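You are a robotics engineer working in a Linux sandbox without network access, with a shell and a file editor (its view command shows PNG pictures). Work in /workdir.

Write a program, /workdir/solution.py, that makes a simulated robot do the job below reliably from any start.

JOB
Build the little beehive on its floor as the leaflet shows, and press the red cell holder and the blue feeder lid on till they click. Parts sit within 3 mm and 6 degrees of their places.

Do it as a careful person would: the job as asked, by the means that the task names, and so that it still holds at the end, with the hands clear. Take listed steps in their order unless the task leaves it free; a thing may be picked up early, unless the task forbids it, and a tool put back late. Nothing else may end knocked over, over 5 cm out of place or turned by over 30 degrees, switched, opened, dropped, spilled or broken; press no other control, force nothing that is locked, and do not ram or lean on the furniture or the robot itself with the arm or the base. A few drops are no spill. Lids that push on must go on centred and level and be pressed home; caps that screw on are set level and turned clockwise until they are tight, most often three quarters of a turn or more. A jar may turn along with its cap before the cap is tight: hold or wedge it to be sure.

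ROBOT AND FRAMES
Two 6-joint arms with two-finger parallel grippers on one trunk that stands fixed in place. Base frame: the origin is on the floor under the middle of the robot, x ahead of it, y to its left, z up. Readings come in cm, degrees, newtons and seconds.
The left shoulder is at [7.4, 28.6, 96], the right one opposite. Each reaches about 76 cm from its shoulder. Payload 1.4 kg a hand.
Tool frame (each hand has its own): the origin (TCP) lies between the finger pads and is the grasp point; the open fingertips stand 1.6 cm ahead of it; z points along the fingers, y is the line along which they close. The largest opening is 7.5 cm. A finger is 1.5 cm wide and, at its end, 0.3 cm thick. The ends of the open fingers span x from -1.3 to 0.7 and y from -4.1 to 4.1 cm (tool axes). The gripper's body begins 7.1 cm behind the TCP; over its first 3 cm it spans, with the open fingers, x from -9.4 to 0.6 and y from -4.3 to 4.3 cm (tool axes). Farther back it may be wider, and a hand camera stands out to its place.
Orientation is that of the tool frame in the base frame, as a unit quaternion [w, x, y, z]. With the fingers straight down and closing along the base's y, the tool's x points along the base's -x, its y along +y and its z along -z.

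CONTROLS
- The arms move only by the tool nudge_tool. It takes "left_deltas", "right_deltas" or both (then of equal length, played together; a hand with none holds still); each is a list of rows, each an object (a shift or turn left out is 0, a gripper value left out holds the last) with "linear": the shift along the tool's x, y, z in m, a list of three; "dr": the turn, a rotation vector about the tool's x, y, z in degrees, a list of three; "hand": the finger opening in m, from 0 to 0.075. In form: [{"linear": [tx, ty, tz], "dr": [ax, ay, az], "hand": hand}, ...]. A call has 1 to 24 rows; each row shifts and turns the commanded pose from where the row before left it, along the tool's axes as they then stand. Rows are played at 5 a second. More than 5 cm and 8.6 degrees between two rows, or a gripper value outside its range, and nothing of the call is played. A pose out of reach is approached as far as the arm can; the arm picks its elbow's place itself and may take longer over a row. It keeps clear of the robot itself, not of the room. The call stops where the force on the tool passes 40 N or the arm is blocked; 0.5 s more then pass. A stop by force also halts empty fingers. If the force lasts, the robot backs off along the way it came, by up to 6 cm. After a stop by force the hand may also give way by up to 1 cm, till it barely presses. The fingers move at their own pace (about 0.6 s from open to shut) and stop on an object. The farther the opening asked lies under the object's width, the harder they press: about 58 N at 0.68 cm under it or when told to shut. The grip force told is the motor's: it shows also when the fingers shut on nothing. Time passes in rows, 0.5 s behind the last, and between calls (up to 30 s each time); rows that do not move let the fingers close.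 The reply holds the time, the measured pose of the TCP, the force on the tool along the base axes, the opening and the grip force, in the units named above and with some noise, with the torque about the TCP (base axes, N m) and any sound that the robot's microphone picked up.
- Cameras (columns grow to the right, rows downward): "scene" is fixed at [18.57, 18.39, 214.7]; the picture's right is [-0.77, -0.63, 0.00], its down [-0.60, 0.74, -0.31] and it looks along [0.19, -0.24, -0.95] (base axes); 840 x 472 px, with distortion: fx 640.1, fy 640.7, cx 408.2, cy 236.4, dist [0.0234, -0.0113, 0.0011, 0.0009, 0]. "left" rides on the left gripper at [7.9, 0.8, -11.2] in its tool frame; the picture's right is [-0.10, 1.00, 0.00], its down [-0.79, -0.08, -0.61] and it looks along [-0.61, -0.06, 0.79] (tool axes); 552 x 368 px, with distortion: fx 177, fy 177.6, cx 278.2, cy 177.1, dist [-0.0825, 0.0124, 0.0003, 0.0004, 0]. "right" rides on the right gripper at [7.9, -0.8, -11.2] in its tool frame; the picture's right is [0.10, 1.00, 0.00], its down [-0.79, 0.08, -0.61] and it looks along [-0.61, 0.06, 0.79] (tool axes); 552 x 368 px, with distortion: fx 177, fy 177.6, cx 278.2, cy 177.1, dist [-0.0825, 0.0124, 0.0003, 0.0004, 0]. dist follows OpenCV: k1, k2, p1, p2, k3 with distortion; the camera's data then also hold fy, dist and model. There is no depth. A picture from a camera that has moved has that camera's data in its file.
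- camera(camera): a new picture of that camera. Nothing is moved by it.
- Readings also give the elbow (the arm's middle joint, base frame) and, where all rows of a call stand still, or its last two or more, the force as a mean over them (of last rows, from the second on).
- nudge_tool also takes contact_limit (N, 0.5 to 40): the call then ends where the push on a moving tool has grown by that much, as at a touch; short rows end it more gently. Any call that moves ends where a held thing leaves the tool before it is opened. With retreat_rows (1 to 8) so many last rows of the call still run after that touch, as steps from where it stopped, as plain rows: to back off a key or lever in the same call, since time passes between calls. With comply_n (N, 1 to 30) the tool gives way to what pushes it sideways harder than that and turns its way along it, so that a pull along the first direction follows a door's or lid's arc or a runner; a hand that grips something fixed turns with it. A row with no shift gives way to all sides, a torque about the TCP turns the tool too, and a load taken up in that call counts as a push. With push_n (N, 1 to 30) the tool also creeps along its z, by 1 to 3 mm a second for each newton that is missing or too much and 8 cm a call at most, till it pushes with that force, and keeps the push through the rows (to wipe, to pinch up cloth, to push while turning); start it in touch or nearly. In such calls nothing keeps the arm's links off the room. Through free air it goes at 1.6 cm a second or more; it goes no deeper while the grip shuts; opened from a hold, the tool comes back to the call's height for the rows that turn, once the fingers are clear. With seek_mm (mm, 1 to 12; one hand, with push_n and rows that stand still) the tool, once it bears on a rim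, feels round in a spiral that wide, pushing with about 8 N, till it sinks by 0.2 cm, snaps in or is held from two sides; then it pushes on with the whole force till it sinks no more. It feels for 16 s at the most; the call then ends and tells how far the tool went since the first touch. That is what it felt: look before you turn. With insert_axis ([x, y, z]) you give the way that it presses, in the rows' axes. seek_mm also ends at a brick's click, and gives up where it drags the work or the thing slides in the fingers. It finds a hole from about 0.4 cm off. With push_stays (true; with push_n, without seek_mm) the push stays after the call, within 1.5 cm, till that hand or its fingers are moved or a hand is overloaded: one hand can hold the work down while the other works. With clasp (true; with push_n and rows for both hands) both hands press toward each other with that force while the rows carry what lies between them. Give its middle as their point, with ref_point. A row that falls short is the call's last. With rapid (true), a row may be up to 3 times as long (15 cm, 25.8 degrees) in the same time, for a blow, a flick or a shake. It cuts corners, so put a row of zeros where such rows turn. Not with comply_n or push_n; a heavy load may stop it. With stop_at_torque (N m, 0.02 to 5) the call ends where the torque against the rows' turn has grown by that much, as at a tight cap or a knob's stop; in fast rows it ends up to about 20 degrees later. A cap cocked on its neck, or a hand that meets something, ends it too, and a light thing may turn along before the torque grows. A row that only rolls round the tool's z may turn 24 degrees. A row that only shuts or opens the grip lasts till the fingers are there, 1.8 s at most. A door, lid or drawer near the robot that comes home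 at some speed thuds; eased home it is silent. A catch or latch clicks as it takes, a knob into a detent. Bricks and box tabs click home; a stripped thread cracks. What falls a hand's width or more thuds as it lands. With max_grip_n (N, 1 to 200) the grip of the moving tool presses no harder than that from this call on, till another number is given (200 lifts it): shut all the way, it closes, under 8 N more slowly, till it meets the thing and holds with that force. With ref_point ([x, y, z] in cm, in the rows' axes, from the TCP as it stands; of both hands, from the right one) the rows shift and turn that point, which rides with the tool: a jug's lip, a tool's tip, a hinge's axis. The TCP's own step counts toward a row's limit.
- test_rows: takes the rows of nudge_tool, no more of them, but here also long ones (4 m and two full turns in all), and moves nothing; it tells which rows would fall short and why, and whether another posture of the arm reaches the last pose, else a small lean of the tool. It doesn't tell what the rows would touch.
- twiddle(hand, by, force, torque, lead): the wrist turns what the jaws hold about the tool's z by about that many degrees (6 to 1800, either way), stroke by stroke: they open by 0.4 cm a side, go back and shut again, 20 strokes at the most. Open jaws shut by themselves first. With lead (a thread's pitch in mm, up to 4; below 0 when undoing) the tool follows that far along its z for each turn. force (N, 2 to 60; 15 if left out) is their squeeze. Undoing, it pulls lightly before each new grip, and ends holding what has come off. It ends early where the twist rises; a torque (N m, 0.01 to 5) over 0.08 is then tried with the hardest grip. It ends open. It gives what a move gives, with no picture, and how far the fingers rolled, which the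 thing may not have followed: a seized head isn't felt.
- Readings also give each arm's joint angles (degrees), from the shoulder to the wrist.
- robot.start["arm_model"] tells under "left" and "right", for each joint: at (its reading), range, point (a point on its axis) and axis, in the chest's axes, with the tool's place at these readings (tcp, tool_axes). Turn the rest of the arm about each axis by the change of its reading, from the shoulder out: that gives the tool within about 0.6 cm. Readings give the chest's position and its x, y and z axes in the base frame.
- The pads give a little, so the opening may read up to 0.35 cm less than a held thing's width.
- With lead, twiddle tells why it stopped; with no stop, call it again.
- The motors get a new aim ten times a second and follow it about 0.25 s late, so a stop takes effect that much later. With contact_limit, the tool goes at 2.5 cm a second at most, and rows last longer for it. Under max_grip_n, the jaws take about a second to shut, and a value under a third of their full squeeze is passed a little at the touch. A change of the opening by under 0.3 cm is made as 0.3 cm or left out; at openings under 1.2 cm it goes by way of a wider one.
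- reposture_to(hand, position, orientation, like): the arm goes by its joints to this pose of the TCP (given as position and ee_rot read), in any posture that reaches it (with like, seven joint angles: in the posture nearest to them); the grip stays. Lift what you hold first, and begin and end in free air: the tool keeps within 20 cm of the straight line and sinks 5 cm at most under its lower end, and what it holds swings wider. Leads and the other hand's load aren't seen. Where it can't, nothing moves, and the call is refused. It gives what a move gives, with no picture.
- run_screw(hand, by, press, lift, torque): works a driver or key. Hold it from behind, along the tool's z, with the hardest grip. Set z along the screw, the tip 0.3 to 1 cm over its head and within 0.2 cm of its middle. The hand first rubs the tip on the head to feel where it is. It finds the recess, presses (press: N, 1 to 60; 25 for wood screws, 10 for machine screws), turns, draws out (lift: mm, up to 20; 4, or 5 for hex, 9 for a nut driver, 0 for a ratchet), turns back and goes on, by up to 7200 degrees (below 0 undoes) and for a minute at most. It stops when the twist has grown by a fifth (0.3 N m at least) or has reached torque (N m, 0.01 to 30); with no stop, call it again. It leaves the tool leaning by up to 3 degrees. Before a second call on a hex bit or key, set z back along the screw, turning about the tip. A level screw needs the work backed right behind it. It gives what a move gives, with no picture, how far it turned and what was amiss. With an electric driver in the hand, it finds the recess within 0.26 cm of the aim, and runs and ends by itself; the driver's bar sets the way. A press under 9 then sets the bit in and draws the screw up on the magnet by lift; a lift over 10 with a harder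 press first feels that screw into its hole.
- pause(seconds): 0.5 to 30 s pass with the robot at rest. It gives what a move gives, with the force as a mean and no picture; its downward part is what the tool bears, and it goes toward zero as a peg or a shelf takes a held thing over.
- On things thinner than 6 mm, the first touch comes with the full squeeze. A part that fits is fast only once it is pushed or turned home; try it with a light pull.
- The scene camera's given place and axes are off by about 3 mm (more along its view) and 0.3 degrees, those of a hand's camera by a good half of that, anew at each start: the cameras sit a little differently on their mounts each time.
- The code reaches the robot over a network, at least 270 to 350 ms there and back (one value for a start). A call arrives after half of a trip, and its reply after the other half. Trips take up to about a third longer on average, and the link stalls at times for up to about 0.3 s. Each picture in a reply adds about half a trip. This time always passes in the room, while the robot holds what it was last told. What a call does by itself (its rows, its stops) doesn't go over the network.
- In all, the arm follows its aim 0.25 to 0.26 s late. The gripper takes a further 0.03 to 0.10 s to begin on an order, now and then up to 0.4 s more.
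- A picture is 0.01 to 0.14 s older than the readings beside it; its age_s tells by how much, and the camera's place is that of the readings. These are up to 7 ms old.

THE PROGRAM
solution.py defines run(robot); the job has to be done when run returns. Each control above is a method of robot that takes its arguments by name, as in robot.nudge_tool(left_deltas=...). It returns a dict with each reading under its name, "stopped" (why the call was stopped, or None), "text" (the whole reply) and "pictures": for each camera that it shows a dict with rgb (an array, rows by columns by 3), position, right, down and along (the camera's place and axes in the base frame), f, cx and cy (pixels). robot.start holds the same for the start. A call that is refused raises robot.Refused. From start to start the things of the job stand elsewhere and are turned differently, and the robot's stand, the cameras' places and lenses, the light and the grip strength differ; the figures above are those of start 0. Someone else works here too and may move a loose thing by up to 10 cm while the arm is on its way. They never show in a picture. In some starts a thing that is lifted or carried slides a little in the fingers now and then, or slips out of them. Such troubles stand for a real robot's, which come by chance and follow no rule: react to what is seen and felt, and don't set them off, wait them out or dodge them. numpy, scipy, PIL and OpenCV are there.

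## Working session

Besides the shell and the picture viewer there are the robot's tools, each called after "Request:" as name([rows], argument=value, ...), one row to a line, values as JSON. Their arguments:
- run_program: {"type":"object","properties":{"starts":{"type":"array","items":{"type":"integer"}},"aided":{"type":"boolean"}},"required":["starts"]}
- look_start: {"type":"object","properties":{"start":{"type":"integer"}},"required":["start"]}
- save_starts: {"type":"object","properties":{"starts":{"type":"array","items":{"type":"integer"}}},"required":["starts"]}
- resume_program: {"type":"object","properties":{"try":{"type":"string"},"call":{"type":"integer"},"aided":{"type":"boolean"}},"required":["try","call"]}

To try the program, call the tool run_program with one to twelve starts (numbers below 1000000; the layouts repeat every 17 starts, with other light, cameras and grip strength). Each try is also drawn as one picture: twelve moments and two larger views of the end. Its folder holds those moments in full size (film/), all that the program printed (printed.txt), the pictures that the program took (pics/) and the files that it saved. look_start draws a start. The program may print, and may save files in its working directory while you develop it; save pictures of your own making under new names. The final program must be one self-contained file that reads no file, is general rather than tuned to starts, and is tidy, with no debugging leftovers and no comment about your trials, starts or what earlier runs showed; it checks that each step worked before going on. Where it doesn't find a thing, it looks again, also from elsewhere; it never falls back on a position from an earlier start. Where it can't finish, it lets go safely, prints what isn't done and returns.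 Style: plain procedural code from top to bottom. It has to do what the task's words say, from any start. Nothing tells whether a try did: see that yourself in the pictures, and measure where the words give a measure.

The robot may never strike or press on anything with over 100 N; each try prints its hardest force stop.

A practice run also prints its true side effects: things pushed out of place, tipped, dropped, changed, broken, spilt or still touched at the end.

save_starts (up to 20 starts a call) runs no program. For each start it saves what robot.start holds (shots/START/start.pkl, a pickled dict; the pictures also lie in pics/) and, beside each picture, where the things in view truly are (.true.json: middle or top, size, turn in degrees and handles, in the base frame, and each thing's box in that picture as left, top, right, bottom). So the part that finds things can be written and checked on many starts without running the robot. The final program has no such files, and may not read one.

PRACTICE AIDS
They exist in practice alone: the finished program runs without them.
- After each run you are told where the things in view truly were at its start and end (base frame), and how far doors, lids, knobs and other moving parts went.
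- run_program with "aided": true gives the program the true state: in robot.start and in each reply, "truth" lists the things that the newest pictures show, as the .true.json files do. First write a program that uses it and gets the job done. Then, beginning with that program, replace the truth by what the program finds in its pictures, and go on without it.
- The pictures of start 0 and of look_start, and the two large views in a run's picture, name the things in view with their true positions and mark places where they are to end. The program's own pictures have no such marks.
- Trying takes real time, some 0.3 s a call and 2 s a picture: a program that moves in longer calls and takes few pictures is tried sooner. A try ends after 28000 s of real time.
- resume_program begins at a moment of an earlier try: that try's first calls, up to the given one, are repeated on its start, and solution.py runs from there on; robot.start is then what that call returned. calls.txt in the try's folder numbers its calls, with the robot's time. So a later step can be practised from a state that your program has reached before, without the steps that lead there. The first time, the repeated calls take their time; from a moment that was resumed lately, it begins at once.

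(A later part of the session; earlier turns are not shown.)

```bash
cd /workdir; cat src/j_look.py src/k_job.py; cat dev/hook.py dev/core.py
```

```text
# ------------------------------------------------------------------------------------------------------------ looking

ERROR_SPREAD = np.array([0.5, 0.7, 0.7, 1.5, 1.5, 1.5, 0.3, 0.3, 0.3])
HAND_SPREAD = np.array([0.5, 0.5, 0.5, 1.2, 1.2, 1.2])
SURVEY = [(15, -32, 110, 78, 0, 0), (-22, -10, 92, 80, 0, 0), (-25, 22, 55, 84, 0, 0), (10, 10, 70, 82, 0, 0)]
SURE = {"leaflet": 0.2, "roof": 0.42, "crown": 0.3, "floor": 0.22, "stand": 0.3, "box": 0.35,
        "grille": 0.45, "dish": 0.42, "lid": 0.45, "block": 0.4, "holder": 0.45, "cup": 0.45}


def take_views(robot, cameras):
    return [make_view(camera, robot.camera(camera=camera)["pictures"][camera]) for camera in cameras]


def learn_error(hand):
    """Makes the arm's error explain where the hand has been seen to be."""
    arm, seen = ARMS[hand], where(hand)
    for _ in range(2):
        tool = true_tool(hand, arm["joints"])
        miss = (step_between(tool, seen).reshape(2, 3) @ tool[:3, :3].T).ravel()
        rates = np.c_[jacobian(hand, arm["joints"] + arm["error"][:6]), np.eye(6)[:, :3]] * ERROR_SPREAD
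        arm["error"] = arm["error"] + ERROR_SPREAD * np.linalg.lstsq(rates, miss, rcond=None)[0]
    arm["seen_at"] = arm["joints"]


def fit_views(views, spreads):
    """Fits the hands, the things on the table and, within these spreads, the things that are in doubt."""
    hands = sorted((hand for hand in HANDS if any(hand in view["camera"] for view in views)), key=held_by)
    names, doubts = others_than("leaflet"), {}
    for hand in hands:
        arm = ARMS[hand]
        moved = 99 if arm["seen_at"] is None else np.abs(arm["joints"] - arm["seen_at"]).max()
        doubts[hand] = HAND_SPREAD * min(0.2 + moved / 30, 1)
        for name in set(spreads) & set(held_by(hand)):
            lock_on([view for view in views if hand in view["camera"]], family(name), name, spreads[name])
        for share in (1, 0.3) if moved > 15 else (1,):
            lock_on(views, names, hand, doubts[hand] * share)
    for name in spreads:
        if lineage(name)[-1] not in HANDS:
            lock_on(views, family(name), name, spreads[name])
    free = {name: table_spread(name, 0.15, 0.7) for name in names if WORLD[name]["parent"] is None}
    free.update({view["camera"]: np.full(6, 0.2) for view in views if "scene" in view["camera"]}, **doubts, **spreads)
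    fit = refine(views, names, free, {name: WORLD[name]["pose"] for name in free})
    for hand in hands:
        learn_error(hand)
    return fit


def colour_seen(views, name):
    """How many of the points inside a thing the views should show, and in what share of them its colour shows."""
    points, matches = carried(where(name), SOLIDS[name]), []
    for view in views:
        pixels, inside = project(view, points)
        hiding = [other for other in things() if other != name]
        inside &= ~robot_hides(view["camera"], points) & ~things_hide(view["camera"], points, hiding)
        matches += list(shares_of(view, values_at(view["soft"], pixels[inside])) @ paint_of(name))
    return len(matches), np.sum(matches) / max(1, len(matches))


def is_there(views, fit, name):
    """Whether the views show a thing where it is believed to be, or at least don't speak against it."""
    count, colour = colour_seen(views, name)
    return not (count > 12 and colour < 0.2 or fit[name][0] > 25 and fit[name][1] < 0.4)


def forget(name):
    for member in family(name):
        del WORLD[member]


def find(views, name):
    """Searches the views for a thing that stands on the table, and puts it where it fits best. Returns the score."""
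    if name not in WORLD:
        put(name, shifted(z=TABLE))
        for member, place in COMES_WITH.get(name, {}).items():
            put(member, where(name) @ place, name)
    score, frame = search(views, name, where(name))
    put(name, frame)
    return score


def find_bearings(views):
    """From the first views: the table, the large things, and how the cameras sit on the hands and the hands point."""
    for view in views:
        learn_table_tint(view)
    map_ground(views[0])
    for name in SURE:
        if name not in SMALL and find(views[:1], name) < SURE[name]:
            forget(name)
    for hand, view in zip(HANDS, views[1:]):
        camera = view["camera"]
        refine([view], [hand], {camera: np.array([0.15, 0.15, 0.2, 0.17, 0.17, 0.17])}, {camera: WORLD[camera]["pose"]})
        aim_by_colour(view, hand)


def survey(robot, names):
    """Looks for these things from one posture after another. Returns those that it hasn't found."""
    guesses = {}
    for posture in SURVEY:
        hands = [hand for hand in HANDS if not held_by(hand)]
        for hand in hands:
            travel(robot, hand, np.array(posture, float) * [1 if hand == "left" else -1, 1, 1, 1, 1, 1], 7.5)
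        views = take_views(robot, ["scene"] + hands)
        if not TABLE_TINT:
            find_bearings(views)
        fit_views(views, {})
        for view in views:
            map_ground(view)
        for name in [name for name in names if name not in WORLD]:
            score = find(views, name)
            if score < SURE[name]:
                guesses[name] = max(guesses.get(name, (0, None)), (score, where(name)), key=lambda pair: pair[0])
                forget(name)
        if posture != SURVEY[0] and all(name in WORLD for name in names):
            break
    return [name for name in names if name not in WORLD]


# ---------------------------------------------------------------------------------------------------- picking, placing

HOVER = 4.5


def slip_spread(name, scale):
    """The spread of a held part, in its own axes: it can shift and turn between the pads, and little across them."""
    across = np.abs(WORLD[name]["pose"][1, :3])
    spread = np.r_[0.25 - 0.19 * across, 0.8 + 1.7 * across] * scale
    spread[5] *= 1e-3 if PARTS[name]["round"] else 1
    return spread


def seat_spread(name, scale):
    return np.array([0.15, 0.15, 0.15, 1.5, 1.5, 1e-3 if PARTS[name]["round"] else 1.5]) * scale


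def park(robot, hand):
    travel(robot, hand, REST[hand])


def pick(robot, name, plan):
    """Takes a part up. Returns whether it is in the hand."""
    hand, grasp, part = plan["hand"], plan["grasp"], PARTS[name]
    park(robot, other_hand(hand))
    travel(robot, hand, joints_to_read(hand, shifted(z=HOVER) @ where(name) @ grasp), plan["opening"])
    spread = table_spread(name, 0.5, 4) if WORLD[name]["parent"] is None else seat_spread(name, 1)
    for height, scale in ((2.6, 1), (0, 0.3)):
        views = take_views(robot, [hand])
        if not is_there(views, fit_views(views, {name: spread * scale}), name):
            return False
        glide(robot, hand, shifted(z=height) @ where(name) @ grasp, within=0.2, twist=0.6)
    off = step_between(where(name) @ grasp, where(hand)) * (1, 0, 1, 0, 1, 0)
    set_grip(robot, hand, 0, part["grip"])
    if abs(ARMS[hand]["opening"] - plan["width"] + 0.1) > 0.5:
        set_grip(robot, hand, plan["opening"])
        lift(robot, hand, HOVER)
        return False
    put(name, where(hand) @ inverse(grasp @ stepped(off)), hand)
    lift(robot, hand, part["lift"] + 2.5)
    views = take_views(robot, [hand])
    fit_views(views, {name: slip_spread(name, 1)})
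    return True


def nearest_turn(name, goal):
    """The goal, turned so that the part, which looks the same then, has the least turning left to do."""
    turn = yaw_of(inverse(goal) @ where(name))
    return goal @ turned(z=turn - wrapped(turn, 1e-3 if PARTS[name]["round"] else 360 / len(PARTS[name]["turns"])))


def tool_for(name, frame):
    """The pose of the tool that brings the part it holds to this pose."""
    return frame @ inverse(WORLD[name]["pose"])


def miss_of(name, goal):
    """How far a part is from its goal: sideways at the worst of its ends, in height, and in tilt."""
    step = step_between(nearest_turn(name, goal), where(name))
    return length(step[:2]) + np.radians(abs(step[5])) * SHAPES[name]["high"][:2].max(), step[2], length(step[3:5])


def watch(robot, name, carrier, scale=0.4):
    """Looks with both hands' cameras at a held part and at what it is to go on."""
    spreads = {name: slip_spread(name, scale)}
    if carrier not in (None, "floor"):
        spreads[carrier] = seat_spread(carrier, 0.3) * (1, 1, 0.1, 0.1, 0.1, 0.5)
    views = take_views(robot, HANDS)
    return views, fit_views(views, spreads)


def sink(robot, hand, goal, point, twist):
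    """Lowers the hand along the upright line through the goal till it bears on something or is well under the goal."""
    owed = 0.0
    while owed < 0.7 and where(hand)[2, 3] > goal[2, 3] - 0.5:
        height = where(hand)[2, 3]
        steer(robot, hand, shifted(z=height - 0.45 - goal[2, 3]) @ goal, point, free=False, twist=twist)
        went = height - where(hand)[2, 3]
        owed = owed + 0.45 - went if went < 0.2 else 0.0


def seat_part(robot, name):
    """Lines a held part up over its seat and lowers it in. Returns whether it has gone down."""
    part, hand = PARTS[name], WORLD[name]["parent"]
    carrier, twist = part["carrier"], 3.0 if part["round"] else 0.25

    def aim(height, offset=(0, 0)):
        return tool_for(name, shifted(*offset, height) @ nearest_turn(name, where(carrier) @ part["seat"]))

    watch(robot, name, carrier, 1)
    if part["lift"] > part["depth"] + 1.5:
        glide(robot, hand, aim(part["lift"] + 0.8), WORLD[name]["pose"][:3, 3], twist=twist)
        watch(robot, name, carrier)
    for attempt in range(6):
        offset = RANDOM.normal(size=2) * 0.04 * attempt
        point = carried(WORLD[name]["pose"], part["key"])
        glide(robot, hand, aim(part["depth"] + 1.3, offset), point, twist=twist)
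        for height in (0.9, 0.6, 0.45, 0.45, 0.45, 0.45):
            watch(robot, name, carrier)
            miss = miss_of(name, shifted(*offset) @ where(carrier) @ part["seat"])
            if height < 0.7 and miss[0] < 0.1:
                break
            glide(robot, hand, aim(part["depth"] + height, offset), point, within=0.08, twist=twist)
        sink(robot, hand, aim(0, offset), point, twist)
        watch(robot, name, carrier)
        if miss_of(name, where(carrier) @ part["seat"])[1] < part["home"]:
            return True
    return False


def press_home(robot, name):
    """Presses a held part down, harder and harder, till it clicks."""
    for force in (10, 17, 24, 30, 34):
        if "click" in bear_down(robot, WORLD[name]["parent"], force)["text"]:
            return True
    return False


def let_go(robot, name, carrier):
    """Opens the hand as far as there is room, and lifts it off the part."""
    hand = WORLD[name]["parent"]
    bear_down(robot, hand, 0)
    put(name, where(name), carrier)
    width = ARMS[hand]["opening"]
    gap = next((gap for gap in (2.2, 1.4, 1.0) if hand_room(where(hand), width + gap, others_than(name)) > 0.15), 0.8)
    set_grip(robot, hand, width + gap)
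    lift(robot, hand, HOVER)


def carry_over(robot, name, goal):
    """Carries a held part to above the goal, turned as suits the arm best."""
    part, hand = PARTS[name], WORLD[name]["parent"]
    tools, height = tool_for(name, goal @ part["turns"]), max(part["lift"], 2) + 2
    costs = strain(hand, tools) + strain(hand, shifted(z=height) @ tools) / 2
    costs += [crowding(tool, ARMS[hand]["opening"] + 0.6, others_than(name)) for tool in tools]
    travel(robot, hand, joints_to_read(hand, shifted(z=height) @ tools[costs.argmin()]))
    return height


def set_down(robot, name, spot):
    """Takes a part to a pose on the table. Returns whether it did."""
    plan = plan_grasp(name, spot)
    if not plan or not pick(robot, name, plan):
        return False
    hand = plan["hand"]
    carry_over(robot, name, spot)
    fit_views(take_views(robot, [hand]), {name: slip_spread(name, 1)})
    goal = tool_for(name, nearest_turn(name, spot))
    glide(robot, hand, shifted(z=0.8) @ goal, within=0.4)
    sink(robot, hand, shifted(z=-0.5) @ goal, TCP, 1.0)
    let_go(robot, name, None)
    put(name, shifted(*where(name)[:2, 3], TABLE) @ turned(z=yaw_of(where(name))))
    fit_views(take_views(robot, [hand]), {name: table_spread(name, 0.3, 2)})
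    return True


def build_in(robot, name):
    """Takes a part to its seat in the hive. Returns whether it sits there."""
    part = PARTS[name]
    carrier = part["carrier"]
    plan = plan_grasp(name, where(carrier) @ part["seat"])
    if not plan:
        spot = choose_spot(name, where("floor"))
        if spot is not None:
            set_down(robot, name, spot)
        return False
    if not pick(robot, name, plan):
        return False
    hand = plan["hand"]
    height = carry_over(robot, name, where(carrier) @ part["seat"])
    travel(robot, other_hand(hand), plan_watch(hand, name, height), 7.5)
    done = seat_part(robot, name) and (not part["clicks"] or press_home(robot, name))
    let_go(robot, name, carrier)
    fit_views(take_views(robot, HANDS), {name: seat_spread(name, 1)})
    aside, above, tilt = miss_of(name, where(carrier) @ part["seat"])
    if done and aside < 0.4 and above < 0.25 and tilt < 4:
        seat = nearest_turn(name, where(carrier) @ part["seat"])
        put(name, seat @ stepped(step_between(seat, where(name)) * (1, 1, 0, 0, 0, 1)), carrier)
        return True
    return False


def run(robot):
    wake_arms(robot)
    survey(robot, list(SURE))
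    for hand in HANDS:
        feel_friction(robot, hand)
    site, in_way = choose_site()
    for name in in_way:
        set_down(robot, name, choose_spot(name, site))
    if not np.allclose(site, where("floor"), atol=0.3):
        set_down(robot, "floor", site)
    for name in ORDER:
        if not any(build_in(robot, name) for _ in range(2)):
            print("not done:", name)
    for hand in HANDS:
        park(robot, hand)


# ---- development hooks
import pickle, time, copy, traceback
np.set_printoptions(precision=2, suppress=True, linewidth=200)
LOG = []; DEV = {'truth': {}, 'call': 0, 'pics': [], 't': 0, 'cpu': time.process_time()}
_TN={'hive floor':'floor','floor grille':'grille','entrance block':'block','brood box':'box','dummy board':'dummy','crown board':'crown','feeder dish':'dish','feeder cup':'cup','hive roof':'roof','queen cell holder':'holder','feeder lid':'lid','frame stand':'stand'}
_txt = open('trace.txt', 'w')
def say(*a):
    print(f"[{DEV['call']} {DEV['t']:.0f}s]", *a, file=_txt, flush=True)
class Spy:
    def __init__(s, r): s.r = r; s.start = r.start; s.Refused = r.Refused
    def __getattr__(s, k):
        def f(**kw):
            DEV['call'] += 1
            r = getattr(s.r, k)(**kw)
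            if r.get('truth'): DEV['truth'] = r['truth']
            if k == 'camera':
                c = kw['camera']; DEV['pics'].append((DEV['call'], c, {a: b for a, b in r['pictures'][c].items() if a != 'rgb'}))
            else:
                DEV['t'] = r.get('t', DEV['t']); DEV['reply'] = r
                LOG.append(('call', DEV['call'], k, {a: b for a, b in r.items() if a not in ('text', 'pictures')}, {h: ARMS[h]['command'] for h in HANDS}))
                if r['stopped']: say('STOPPED', k, r['stopped'])
                for a in r:
                    if 'sound' in a or 'hear' in a: say('SOUND', a, r[a])
            return r
        return f
def _state(): return copy.deepcopy((WORLD, ARMS))
def _wrap(name, after):
    f = globals()[name]
    def g(*a, **k):
        r = f(*a, **k); after(r, *a, **k); return r
    globals()[name] = g
_fit_views = fit_views
def fit_views(views, spreads, *a, **k):
    s0 = _state(); t = time.process_time(); fit = _fit_views(views, spreads, *a, **k); t = time.process_time() - t
    LOG.append(('look', DEV['call'], DEV['pics'][-len(views):], s0, _state(), spreads, fit, DEV['truth']))
    out = f'look {t:.1f}s all {overall(fit):.2f}'
    for h in HANDS:
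        d = step_between(s0[0][h]['pose'], where(h))
        if np.abs(d).max() > 1e-6: out += f' {h[0]}:{length(d[:3]):.2f},{length(d[3:]):.1f}'
    for n in spreads:
        d = step_between(s0[0][n]['pose'], WORLD[n]['pose']); c = colour_seen(views, n)
        out += f' | {n} n{fit[n][0]} s{fit[n][1]:.2f} c{c[0]},{c[1]:.2f} d{length(d[:3]):.2f},{length(d[3:]):.1f}'
        if n in PARTS and PARTS[n]['carrier'] in WORLD and n == list(spreads)[0]:
            e = step_between(nearest_turn(n, where(PARTS[n]['carrier']) @ PARTS[n]['seat']), where(n))
            if length(e[:2]) < 3: out += f' MISS {e}'
    say(out); return fit
_creep = creep
def creep(robot, hand, change, *a, **k):
    b = copy.deepcopy(ARMS[hand]); r = _creep(robot, hand, change, *a, **k); c = ARMS[hand]
    LOG.append(('creep', DEV['call'], hand, change, b, copy.deepcopy(c)))
    J = jacobian(hand, b['joints'])[:3]
    say('   creep', hand[0], 'ask', J @ change, 'got', J @ (c['joints'] - b['joints']), 'dq', change, 'err', c['joints'] - b['joints'] - change, 'F', DEV['reply'][hand + '_contact_force']); return r
_wrap('find', lambda r, v, n: say('find', n, len(v), f'{r:.2f}', where(n)[:3, 3], f'{yaw_of(where(n)):.0f}'))
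_wrap('plan_grasp', lambda r, n, g, *a, **k: say('plan', n, r and (r['hand'], f"{r['cost']:.1f} pitch {180 - tilt_of(r['grasp']):.0f} open {r['opening']}")))
_wrap('choose_site', lambda r: say('site', r[0][:3, 3], yaw_of(r[0]), r[1]))
_wrap('travel', lambda r, ro, h, g, *a, **k: say('travel', h, r, np.round(g), 'err', ARMS[h]['joints'] - g))
_wrap('set_grip', lambda r, ro, h, o, *a, **k: say('grip', h, o, ARMS[h]['opening'], DEV['reply'][h + '_grasp_force']))
_wrap('bear_down', lambda r, ro, h, f: say('bear', f, r[h + '_contact_force'], where(h)[:3, 3]))
_wrap('feel_friction', lambda r, ro, h: say('friction', ARMS[h]['sag'], ARMS[h]['slack']))
def _done(tag):
    def f(r, ro, n, *a, **k):
        say(f'=== {tag} {n} {r}'); pickle.dump(LOG, open('log.pkl', 'wb'))
    return f
for _n in ('pick', 'seat_part', 'press_home', 'set_down', 'build_in'): _wrap(_n, _done(_n))
_run = run
def run(robot):
    try: _run(Spy(robot))
    except Exception: say(traceback.format_exc()); print(traceback.format_exc()[-600:])
    pickle.dump(LOG, open('log.pkl', 'wb')); print('cpu', round(time.process_time() - DEV['cpu']))
import sys,glob,pickle,json,time
sys.path.insert(0,'/workdir/dev')
for f in sorted(glob.glob('/workdir/src/*.py')): exec(compile(open(f).read(),f,'exec'))
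np.set_printoptions(precision=2,suppress=True,linewidth=170)
TN={'hive floor':'floor','floor grille':'grille','entrance block':'block','brood box':'box','dummy board':'dummy','crown board':'crown','feeder dish':'dish','feeder cup':'cup','hive roof':'roof','queen cell holder':'holder','feeder lid':'lid','frame stand':'stand'}
def truth(th):
    out={};k=0
    for t in th:
        n=TN.get(t['name'])
        if t['name']=='comb frame': k+=1;n=f'frame {k}'
        if n is None: continue
        out[n]=shifted(*t['centre'][:2],t['foot_top_z'][0])@turned(z=t['yaw'])@shifted(y=1.5*(n=='floor'))
    return out
def draw(view,names,sc=2,flip=True):
    im=cv2.resize(view['image'].astype(np.uint8)[...,::-1],None,fx=sc,fy=sc,interpolation=cv2.INTER_CUBIC)
    for n,(p,a) in visible_edges(view,names).items():
        for u in project(view,carried(where(n),p))[0]:
            cv2.circle(im,tuple(np.rint(((u+.5)*sc-.5)*8).astype(int).tolist()),5,(255,0,255),-1,cv2.LINE_AA,3)
    return np.ascontiguousarray(im[::-1,::-1]) if flip and 'scene' not in view['camera'] else im
def save(ims,nc,name='s'):
    H=max(i.shape[0] for i in ims);W=max(i.shape[1] for i in ims)
    ims=[np.pad(i,((0,H-i.shape[0]),(0,W-i.shape[1]),(0,0))) for i in ims]
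    while len(ims)%nc: ims.append(ims[0]*0)
    cv2.imwrite(f'/workdir/v/{name}.png',np.vstack([np.hstack(ims[i:i+nc]) for i in range(0,len(ims),nc)]))
def setarm(r,st):
    for h in HANDS:
        ARMS[h].update(joints=read_joints(r,h),opening=r[h+'_opening']);put(h,tool_at(h,ARMS[h]['joints']))
        WORLD[h+' camera']={'parent':h,'pose':inverse(tool_at(h,read_joints(st,h)))@camera_pose(st['pictures'][h])}
    put('scene camera',camera_pose(st['pictures']['scene']))
def plot(series,title='',W=300,H=220):
    im=np.full((H,W,3),255,np.uint8);lo=min(np.min(s) for s in series);hi=max(np.max(s) for s in series)+1e-6;n=max(len(s) for s in series)
    for s,c in zip(series,[(0,0,0),(0,0,255),(255,0,0),(0,160,0),(200,0,200),(0,140,255)]):
        P=np.c_[10+np.arange(len(s))*(W-20)/max(1,n-1),H-10-(np.array(s)-lo)/(hi-lo)*(H-35)].astype(np.int32)
        cv2.polylines(im,[P],False,c,1,cv2.LINE_AA)
        for p in P: cv2.circle(im,tuple(p.tolist()),1,c,-1)
    cv2.putText(im,f'{title} {lo:.2f}..{hi:.2f}',(5,15),0,.45,(0,0,0),1);cv2.rectangle(im,(0,0),(W-1,H-1),(128,128,128));return im
def load(s):
    WORLD.clear();st=pickle.load(open(f'/workdir/shots/{s}/start.pkl','rb'));setarm(st,st)
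    return st,truth(json.load(open(f'/workdir/shots/{s}/pics/000_scene.true.json'))['things'])
import copy
_LOGS={}
def getlog(run):
    if run not in _LOGS: _LOGS[run]=pickle.load(open(f'/workdir/runs/{run}/log.pkl','rb'))
    return _LOGS[run]
def looks(run): return [e for e in getlog(run) if e[0]=='look']
def restore(run,call,after=True):
    e=next(e for e in looks(run) if e[1]>=call);W,A=copy.deepcopy(e[4 if after else 3])[:2]
    WORLD.clear();WORLD.update(W)
    for h in HANDS: ARMS[h].clear();ARMS[h].update(A[h])
    V=[]
    for c,cam,meta in e[2]:
        f=picfile(run,c);assert cam in f;V.append(make_view(cam,{**meta,'rgb':cv2.imread(f)[...,::-1]}))
    return V,e
def crop(view,point,half=60,sc=5,names=None):
    u=np.rint(project(view,np.array([point],float))[0][0]).astype(int);out=[]
    for ns in ([],) if names is None else ([],names):
        im=np.pad(draw(view,ns,sc,False),((300*sc,)*2,(300*sc,)*2,(0,0)));x,y=(np.clip(u,-150,700)+300)*sc
        im=im[y-half*sc*3//4:y+half*sc*3//4,x-half*sc:x+half*sc];out.append(np.ascontiguousarray(im[::-1,::-1]) if 'scene' not in view['camera'] else im)
    return out

_PF={}
def picfile(run,c):
    if run not in _PF:
        calls=[p[0] for e in looks(run) for p in e[2]]+[e[1] for e in getlog(run) if e[0]=='pic']
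        allc=[int(l.split()[0]) for l in open(f'/workdir/runs/{run}/calls.txt') if l.split()[-1]=='camera' or 'camera' in l]
        fs=sorted((f for f in glob.glob(f'/workdir/runs/{run}/pics/*.png') if '/000_' not in f),key=lambda f:int(f.split('/')[-1].split('_')[0]))
        _PF[run]=dict(zip(allc[::-1],fs[::-1]))
    return _PF[run][c]
```

```bash
cd /workdir; cat dev/e7.py; ls runs; cat dev/mock.py; cat dev/tp.py; sed -n 1,60p runs/011*/trace.txt | head -80; cat dev/df.py | head -50
```

```text
def run(robot):
    take_readings(robot.start);C={h:ARMS[h]['joints'] for h in HANDS};log=[];rng=np.random.default_rng(1)
    def go(tag,cmds):
        rows={}
        for h in HANDS:
            T=[tool_at(h,q) for q in [C[h]]+list(cmds[h])];rows[h+'_deltas']=[row_between(a,b) for a,b in zip(T,T[1:])];C[h]=cmds[h][-1]
        r=robot.nudge_tool(**rows,rapid=True) if max(length(np.array(w['linear'])) for v in rows.values() for w in v)>.0499 else robot.nudge_tool(**rows)
        if r['stopped']: print(tag,r['stopped'])
        log.append((tag,dict(C),{a:b for a,b in r.items() if a not in('pictures','truth')}));return r
    Q={'left':joints_for('left',tool_pose([42,24,93],-20,10)),'right':joints_for('right',tool_pose([48,-18,93],25,25))}
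    for k in range(2):
        E={h:C[h]+(Q[h]-C[h])/(2-k) for h in HANDS};go('move',{h:list(np.linspace(C[h],E[h],16)[1:]) for h in HANDS})
    B=np.array([1.6,3.8,3.0,-2.6,2.6,2.6]);L=np.array([.3,1.0,.8,-.6,.5,.6])
    W={'lin4':[.6,1,1,.75,.5,.25,0],'jump':[.6,1,1,0],'slow':[.6,1,1,.5,.25,.1,0],'lin2':[.6,1,1,.5,0]}
    for name,w in W.items():
        for i in range(14):
            d=rng.normal(size=6)*(.35 if i>4 else 0)
            go(name,{h:[Q[h]+d-B*s for s in w] for h in HANDS})
            if i in (2,8): go('hold',{h:[C[h]]*6 for h in HANDS})
            if i in (3,9,11):
                go('relax',{h:[C[h]-L] for h in HANDS})
                go('drop',{h:[C[h]+np.array([0,x,0,0,0,0]) for x in (1,1.4,1.8,2.2)] for h in HANDS})
    pickle.dump(log,open('fr.pkl','wb'))
002_start0
003_start3
004_start3
005_start8
006_start3
007_start20
007_start3
008_start1
008_start10
008_start11
008_start12
008_start13
008_start14
008_start15
008_start2
008_start4
008_start5
008_start8
008_start9
009_start0
009_start13
009_start3
009_start5
010_start0
010_start13
010_start3
010_start5
011_start0
011_start3
011_start5
import sys,os,pickle,json
sys.path.insert(0,'/workdir/dev');os.chdir('/tmp')
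import core
exec(compile(open('/workdir/solution.py').read(),'solution.py','exec'))
s=int(sys.argv[1]);st,log=pickle.load(open(f'/workdir/runs/008_start{s}/log.pkl','rb'));P=log[1][1]
class R:
    Refused=KeyError
    def __init__(q): q.start=st;q.T={h:read_tool(st,h) for h in HANDS};q.o={h:7.5 for h in HANDS};q.t=0
    def rep(q):
        r={'stopped':None,'text':'click','t':q.t,'chest position':[0,0,96],'chest axes':np.eye(3)}
        for h in HANDS:
            T=q.T[h];j=joints_for(h,T);side=1 if h=='right' else -1
            r.update({h+'_position':T[:3,3],h+'_ee_rot':np.roll(Rotation.from_matrix(T[:3,:3]).as_quat(),1),h+'_opening':q.o[h],h+'_contact_force':0,h+'_grasp_force':0,h+'_joint angles':np.insert(j*[side,1,1,1,side,side]+[0,0,0,0,90,0],2,0)})
        return r
    def nudge_tool(q,**k):
        for h in HANDS:
            rows=k.get(h+'_deltas',[]);assert len(rows)<=24
            for row in rows:
                assert length(np.array(row['linear']))<=.05 and length(np.array(row['dr']))<=8.6,row
                q.T[h]=q.T[h]@stepped(np.r_[np.array(row['linear'])*100,row['dr']]);q.t+=.2
                if 'hand' in row: q.o[h]=row['hand']*100 or W[0]
        q.t+=.85;return q.rep()
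    def camera(q,camera): q.t+=.5;return {'pictures':{camera:P[camera]}}
W=[0];_pick=pick
def pick(r,n,p): W[0]=p['width'];return _pick(r,n,p)
_sv=survey
def survey(r,n):
    global fit_views
    SURVEY[:]=[(15,-25,110,75,0,0)];m=_sv(r,n);print(m);f=fit_views
    def fit_views(v,sp):
        a=_state();fit=f(v,sp);WORLD.update(a[0]);[ARMS[h].update(a[1][h]) for h in HANDS];return fit
    globals()['is_there']=lambda *a:True
    return m
ORDER[:]=['grille','box','frame 1','crown','holder']
_run(Spy(R()));print(DEV['call'],DEV['t'])
from core import *
def setw(s):
    st,T=load(s)
    if 'stand' not in T: T['stand']=T['dummy']@shifted(z=-1.2)
    put('stand',T['stand'])
    for n,p in T.items(): put(n,p,'stand' if n in IN_STAND else None)
    v=make_view('scene',st['pictures']['scene']);learn_table_tint(v);GROUND['bare'][:]=0;map_ground(v)
    for h in HANDS:
        u=make_view(h,st['pictures'][h]);learn_table_tint(u);map_ground(u)
    GROUND['bare']|=(CELLS[:,0]>T['grille'][0,3]-4)&(CELLS[:,0]<62)&(abs(CELLS[:,1])<40)
    for h in HANDS: assume(h,REST[h])
    return T
if __name__=='__main__':
  for s in map(int,sys.argv[1:]):
    T=setw(s);t=time.time();site,way=choose_site();out=[f'{s} site {site[0,3]:.0f},{site[1,3]:.0f},{yaw_of(site):.0f} {time.time()-t:.0f}s']
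    for n in way:
        p=choose_spot(n,site);out.append(f'{n}->'+('None' if p is None else f'{p[0,3]:.0f},{p[1,3]:.0f}'))
        if p is not None: put(n,p)
    g=plan_grasp('floor',site);out.append('floor '+(f"{g['hand'][0]}{g['cost']:.0f}" if g else 'X'));put('floor',site)
    for n in ORDER:
        seat=site@seat_in_hive(n);g=plan_grasp(n,seat)
        out.append(n[:2]+':'+(f"{g['hand'][0]}{g['cost']:.0f}/{180-tilt_of(g['grasp']):.0f}" if g else 'X'))
        put(n,seat,PARTS[n]['carrier'])
    print(' '.join(out),f'{time.time()-t:.0f}s',flush=True)
"""fit the dims of the shapes to logged looks: python dev/df.py run:from:to ..."""
from core import *
import core
SPEC={};_ms=make_shape
def keepspec(boxes=(),tubes=(),holes=(),spacing=.3):
    s=_ms(boxes,tubes,holes,spacing);s['holes']=np.array(holes,float).reshape(-1,4);s['spacing']=spacing;return s
g={**vars(core),'make_shape':keepspec};exec(open('/workdir/src/f_parts.py').read(),g)
BASE={n:s for n,s in g['SHAPES'].items() if n not in('leaflet','sheet')}
kind=lambda n:'frame' if n in FRAMES else n
D={}
def K(n,ax,v): return (kind(n),ax,round(abs(v),3))
def val(n,ax,v): return v+(1 if v>=0 else -1)*D.get(K(n,ax,v),0) if v or ax==2 else 0.
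def rebuild():
    for n,s in BASE.items():
        B=[[val(n,i//2,v) for i,v in enumerate(b)] for b in s['boxes']]
        T=[[val(n,'c',t[0]),t[1],val(n,'r',t[2]),val(n,'r',t[3]),val(n,2,t[4]),val(n,2,t[5])] for t in s['tubes']]
        H=[[val(n,'c',h[0]),h[1],val(n,'r',h[2]),val(n,2,h[3])] for h in s['holes']]
        SHAPES[n]=OUTLINES[n]=keepspec(B,T,H)
def keys_of(n,P,A,push):
    s,b=SHAPES[n],BASE[n];out=[];done=np.zeros(len(P),bool)
    def near(ax,vals,olds,sel,rate):
        for v,o in set(zip(np.round(vals,5),olds)):
            m=sel&(np.abs(P[:,ax]-v)<1e-4)
            if m.any(): out.append((K(n,ax,o),m,rate*(1 if o>=0 else -1)))
    rings=[(t[0],t[1],t[k],o[0],o[k]) for t,o in zip(s['tubes'],b['tubes']) for k in(2,3) if o[k]]+[(t[0],t[1],t[2],o[0],o[2]) for t,o in zip(s['holes'],b['holes'])]
    for x,y,r,ox,orr in set(rings):
        d=P[:,:2]-(x,y);m=(np.abs(length(d)-r)<1e-5)&~done;done|=m
        out.append((K(n,'r',orr),m,np.sum(unit(d)*push[:,:2],1)))
        if ox: out.append((K(n,'c',ox),m,push[:,0]*np.sign(ox)))
    zs=lambda q:np.r_[q['boxes'][:,4:].ravel(),q['tubes'][:,4:].ravel(),q['holes'][:,3]]
    near(2,zs(s),zs(b),np.abs(A[:,2])<.5,push[:,2])
    for ax in(0,1): near(ax,s['boxes'][:,2*ax:2*ax+2].ravel(),b['boxes'][:,2*ax:2*ax+2].ravel(),~done&(np.abs(A[:,ax])<.5),push[:,ax])
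    return out
FIX={'floor':[(0,8.9),(1,6.5),(1,9.5),(2,0),(2,3.9)],'grille':[(0,4.8),(1,3.3),(2,0),(2,1.6)],'block':[(0,3.4),(1,.6),(2,0),(2,1.55)],'box':[(0,8.9),(1,6.5),(2,0),(2,9.75)],'frame':[(0,.8),(1,6),(2,7.6),(2,0)],'dummy':[(0,.8),(1,6),(2,7.6),(2,0)],'crown':[(0,8.9),(1,6.5),(2,0),(2,2.4)],'roof':[(0,10),(1,7.6),(2,0),(2,7.8)],'stand':[(0,8.5),(1,6.3),(2,0),(2,8.2)],'holder':[('r',1.4),(2,0),(2,2)],'dish':[('r',3),(2,0),(2,3)],'cup':[('r',1.25),(2,0),(2,1.9)],'lid':[('r',3),(2,0),(2,1.8)]}
FIX={(n,)+k for n,v in FIX.items() for k in v}
def main(args):
    items=[]
    for a in args:
        run,lo,hi,st=a.split(':');last=None
        for e in looks(run):
            if int(lo)<=e[1]<=int(hi) and overall(e[6])>.55:
                p=np.r_[e[4][1]['left']['joints'],e[4][1]['right']['joints']]
                if last is None or np.abs(p-last).max()>float(st): items.append([run,e[1],None]);last=p
    print(len(items),'looks');IDX={};rebuild()
    for it,gate in enumerate((2.5,1.8,1.3,1.0)):
        H=np.zeros((400,400));G=np.zeros(400);sup={}
        for item in items:
            V,e=restore(item[0],item[1]);V=[v for v in V if 'scene' not in v['camera']]
            if item[2]: WORLD.update(item[2])
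            names=[n for n in things() if n in BASE];fr={v['camera'][:-7]:HAND_SPREAD for v in V}
```

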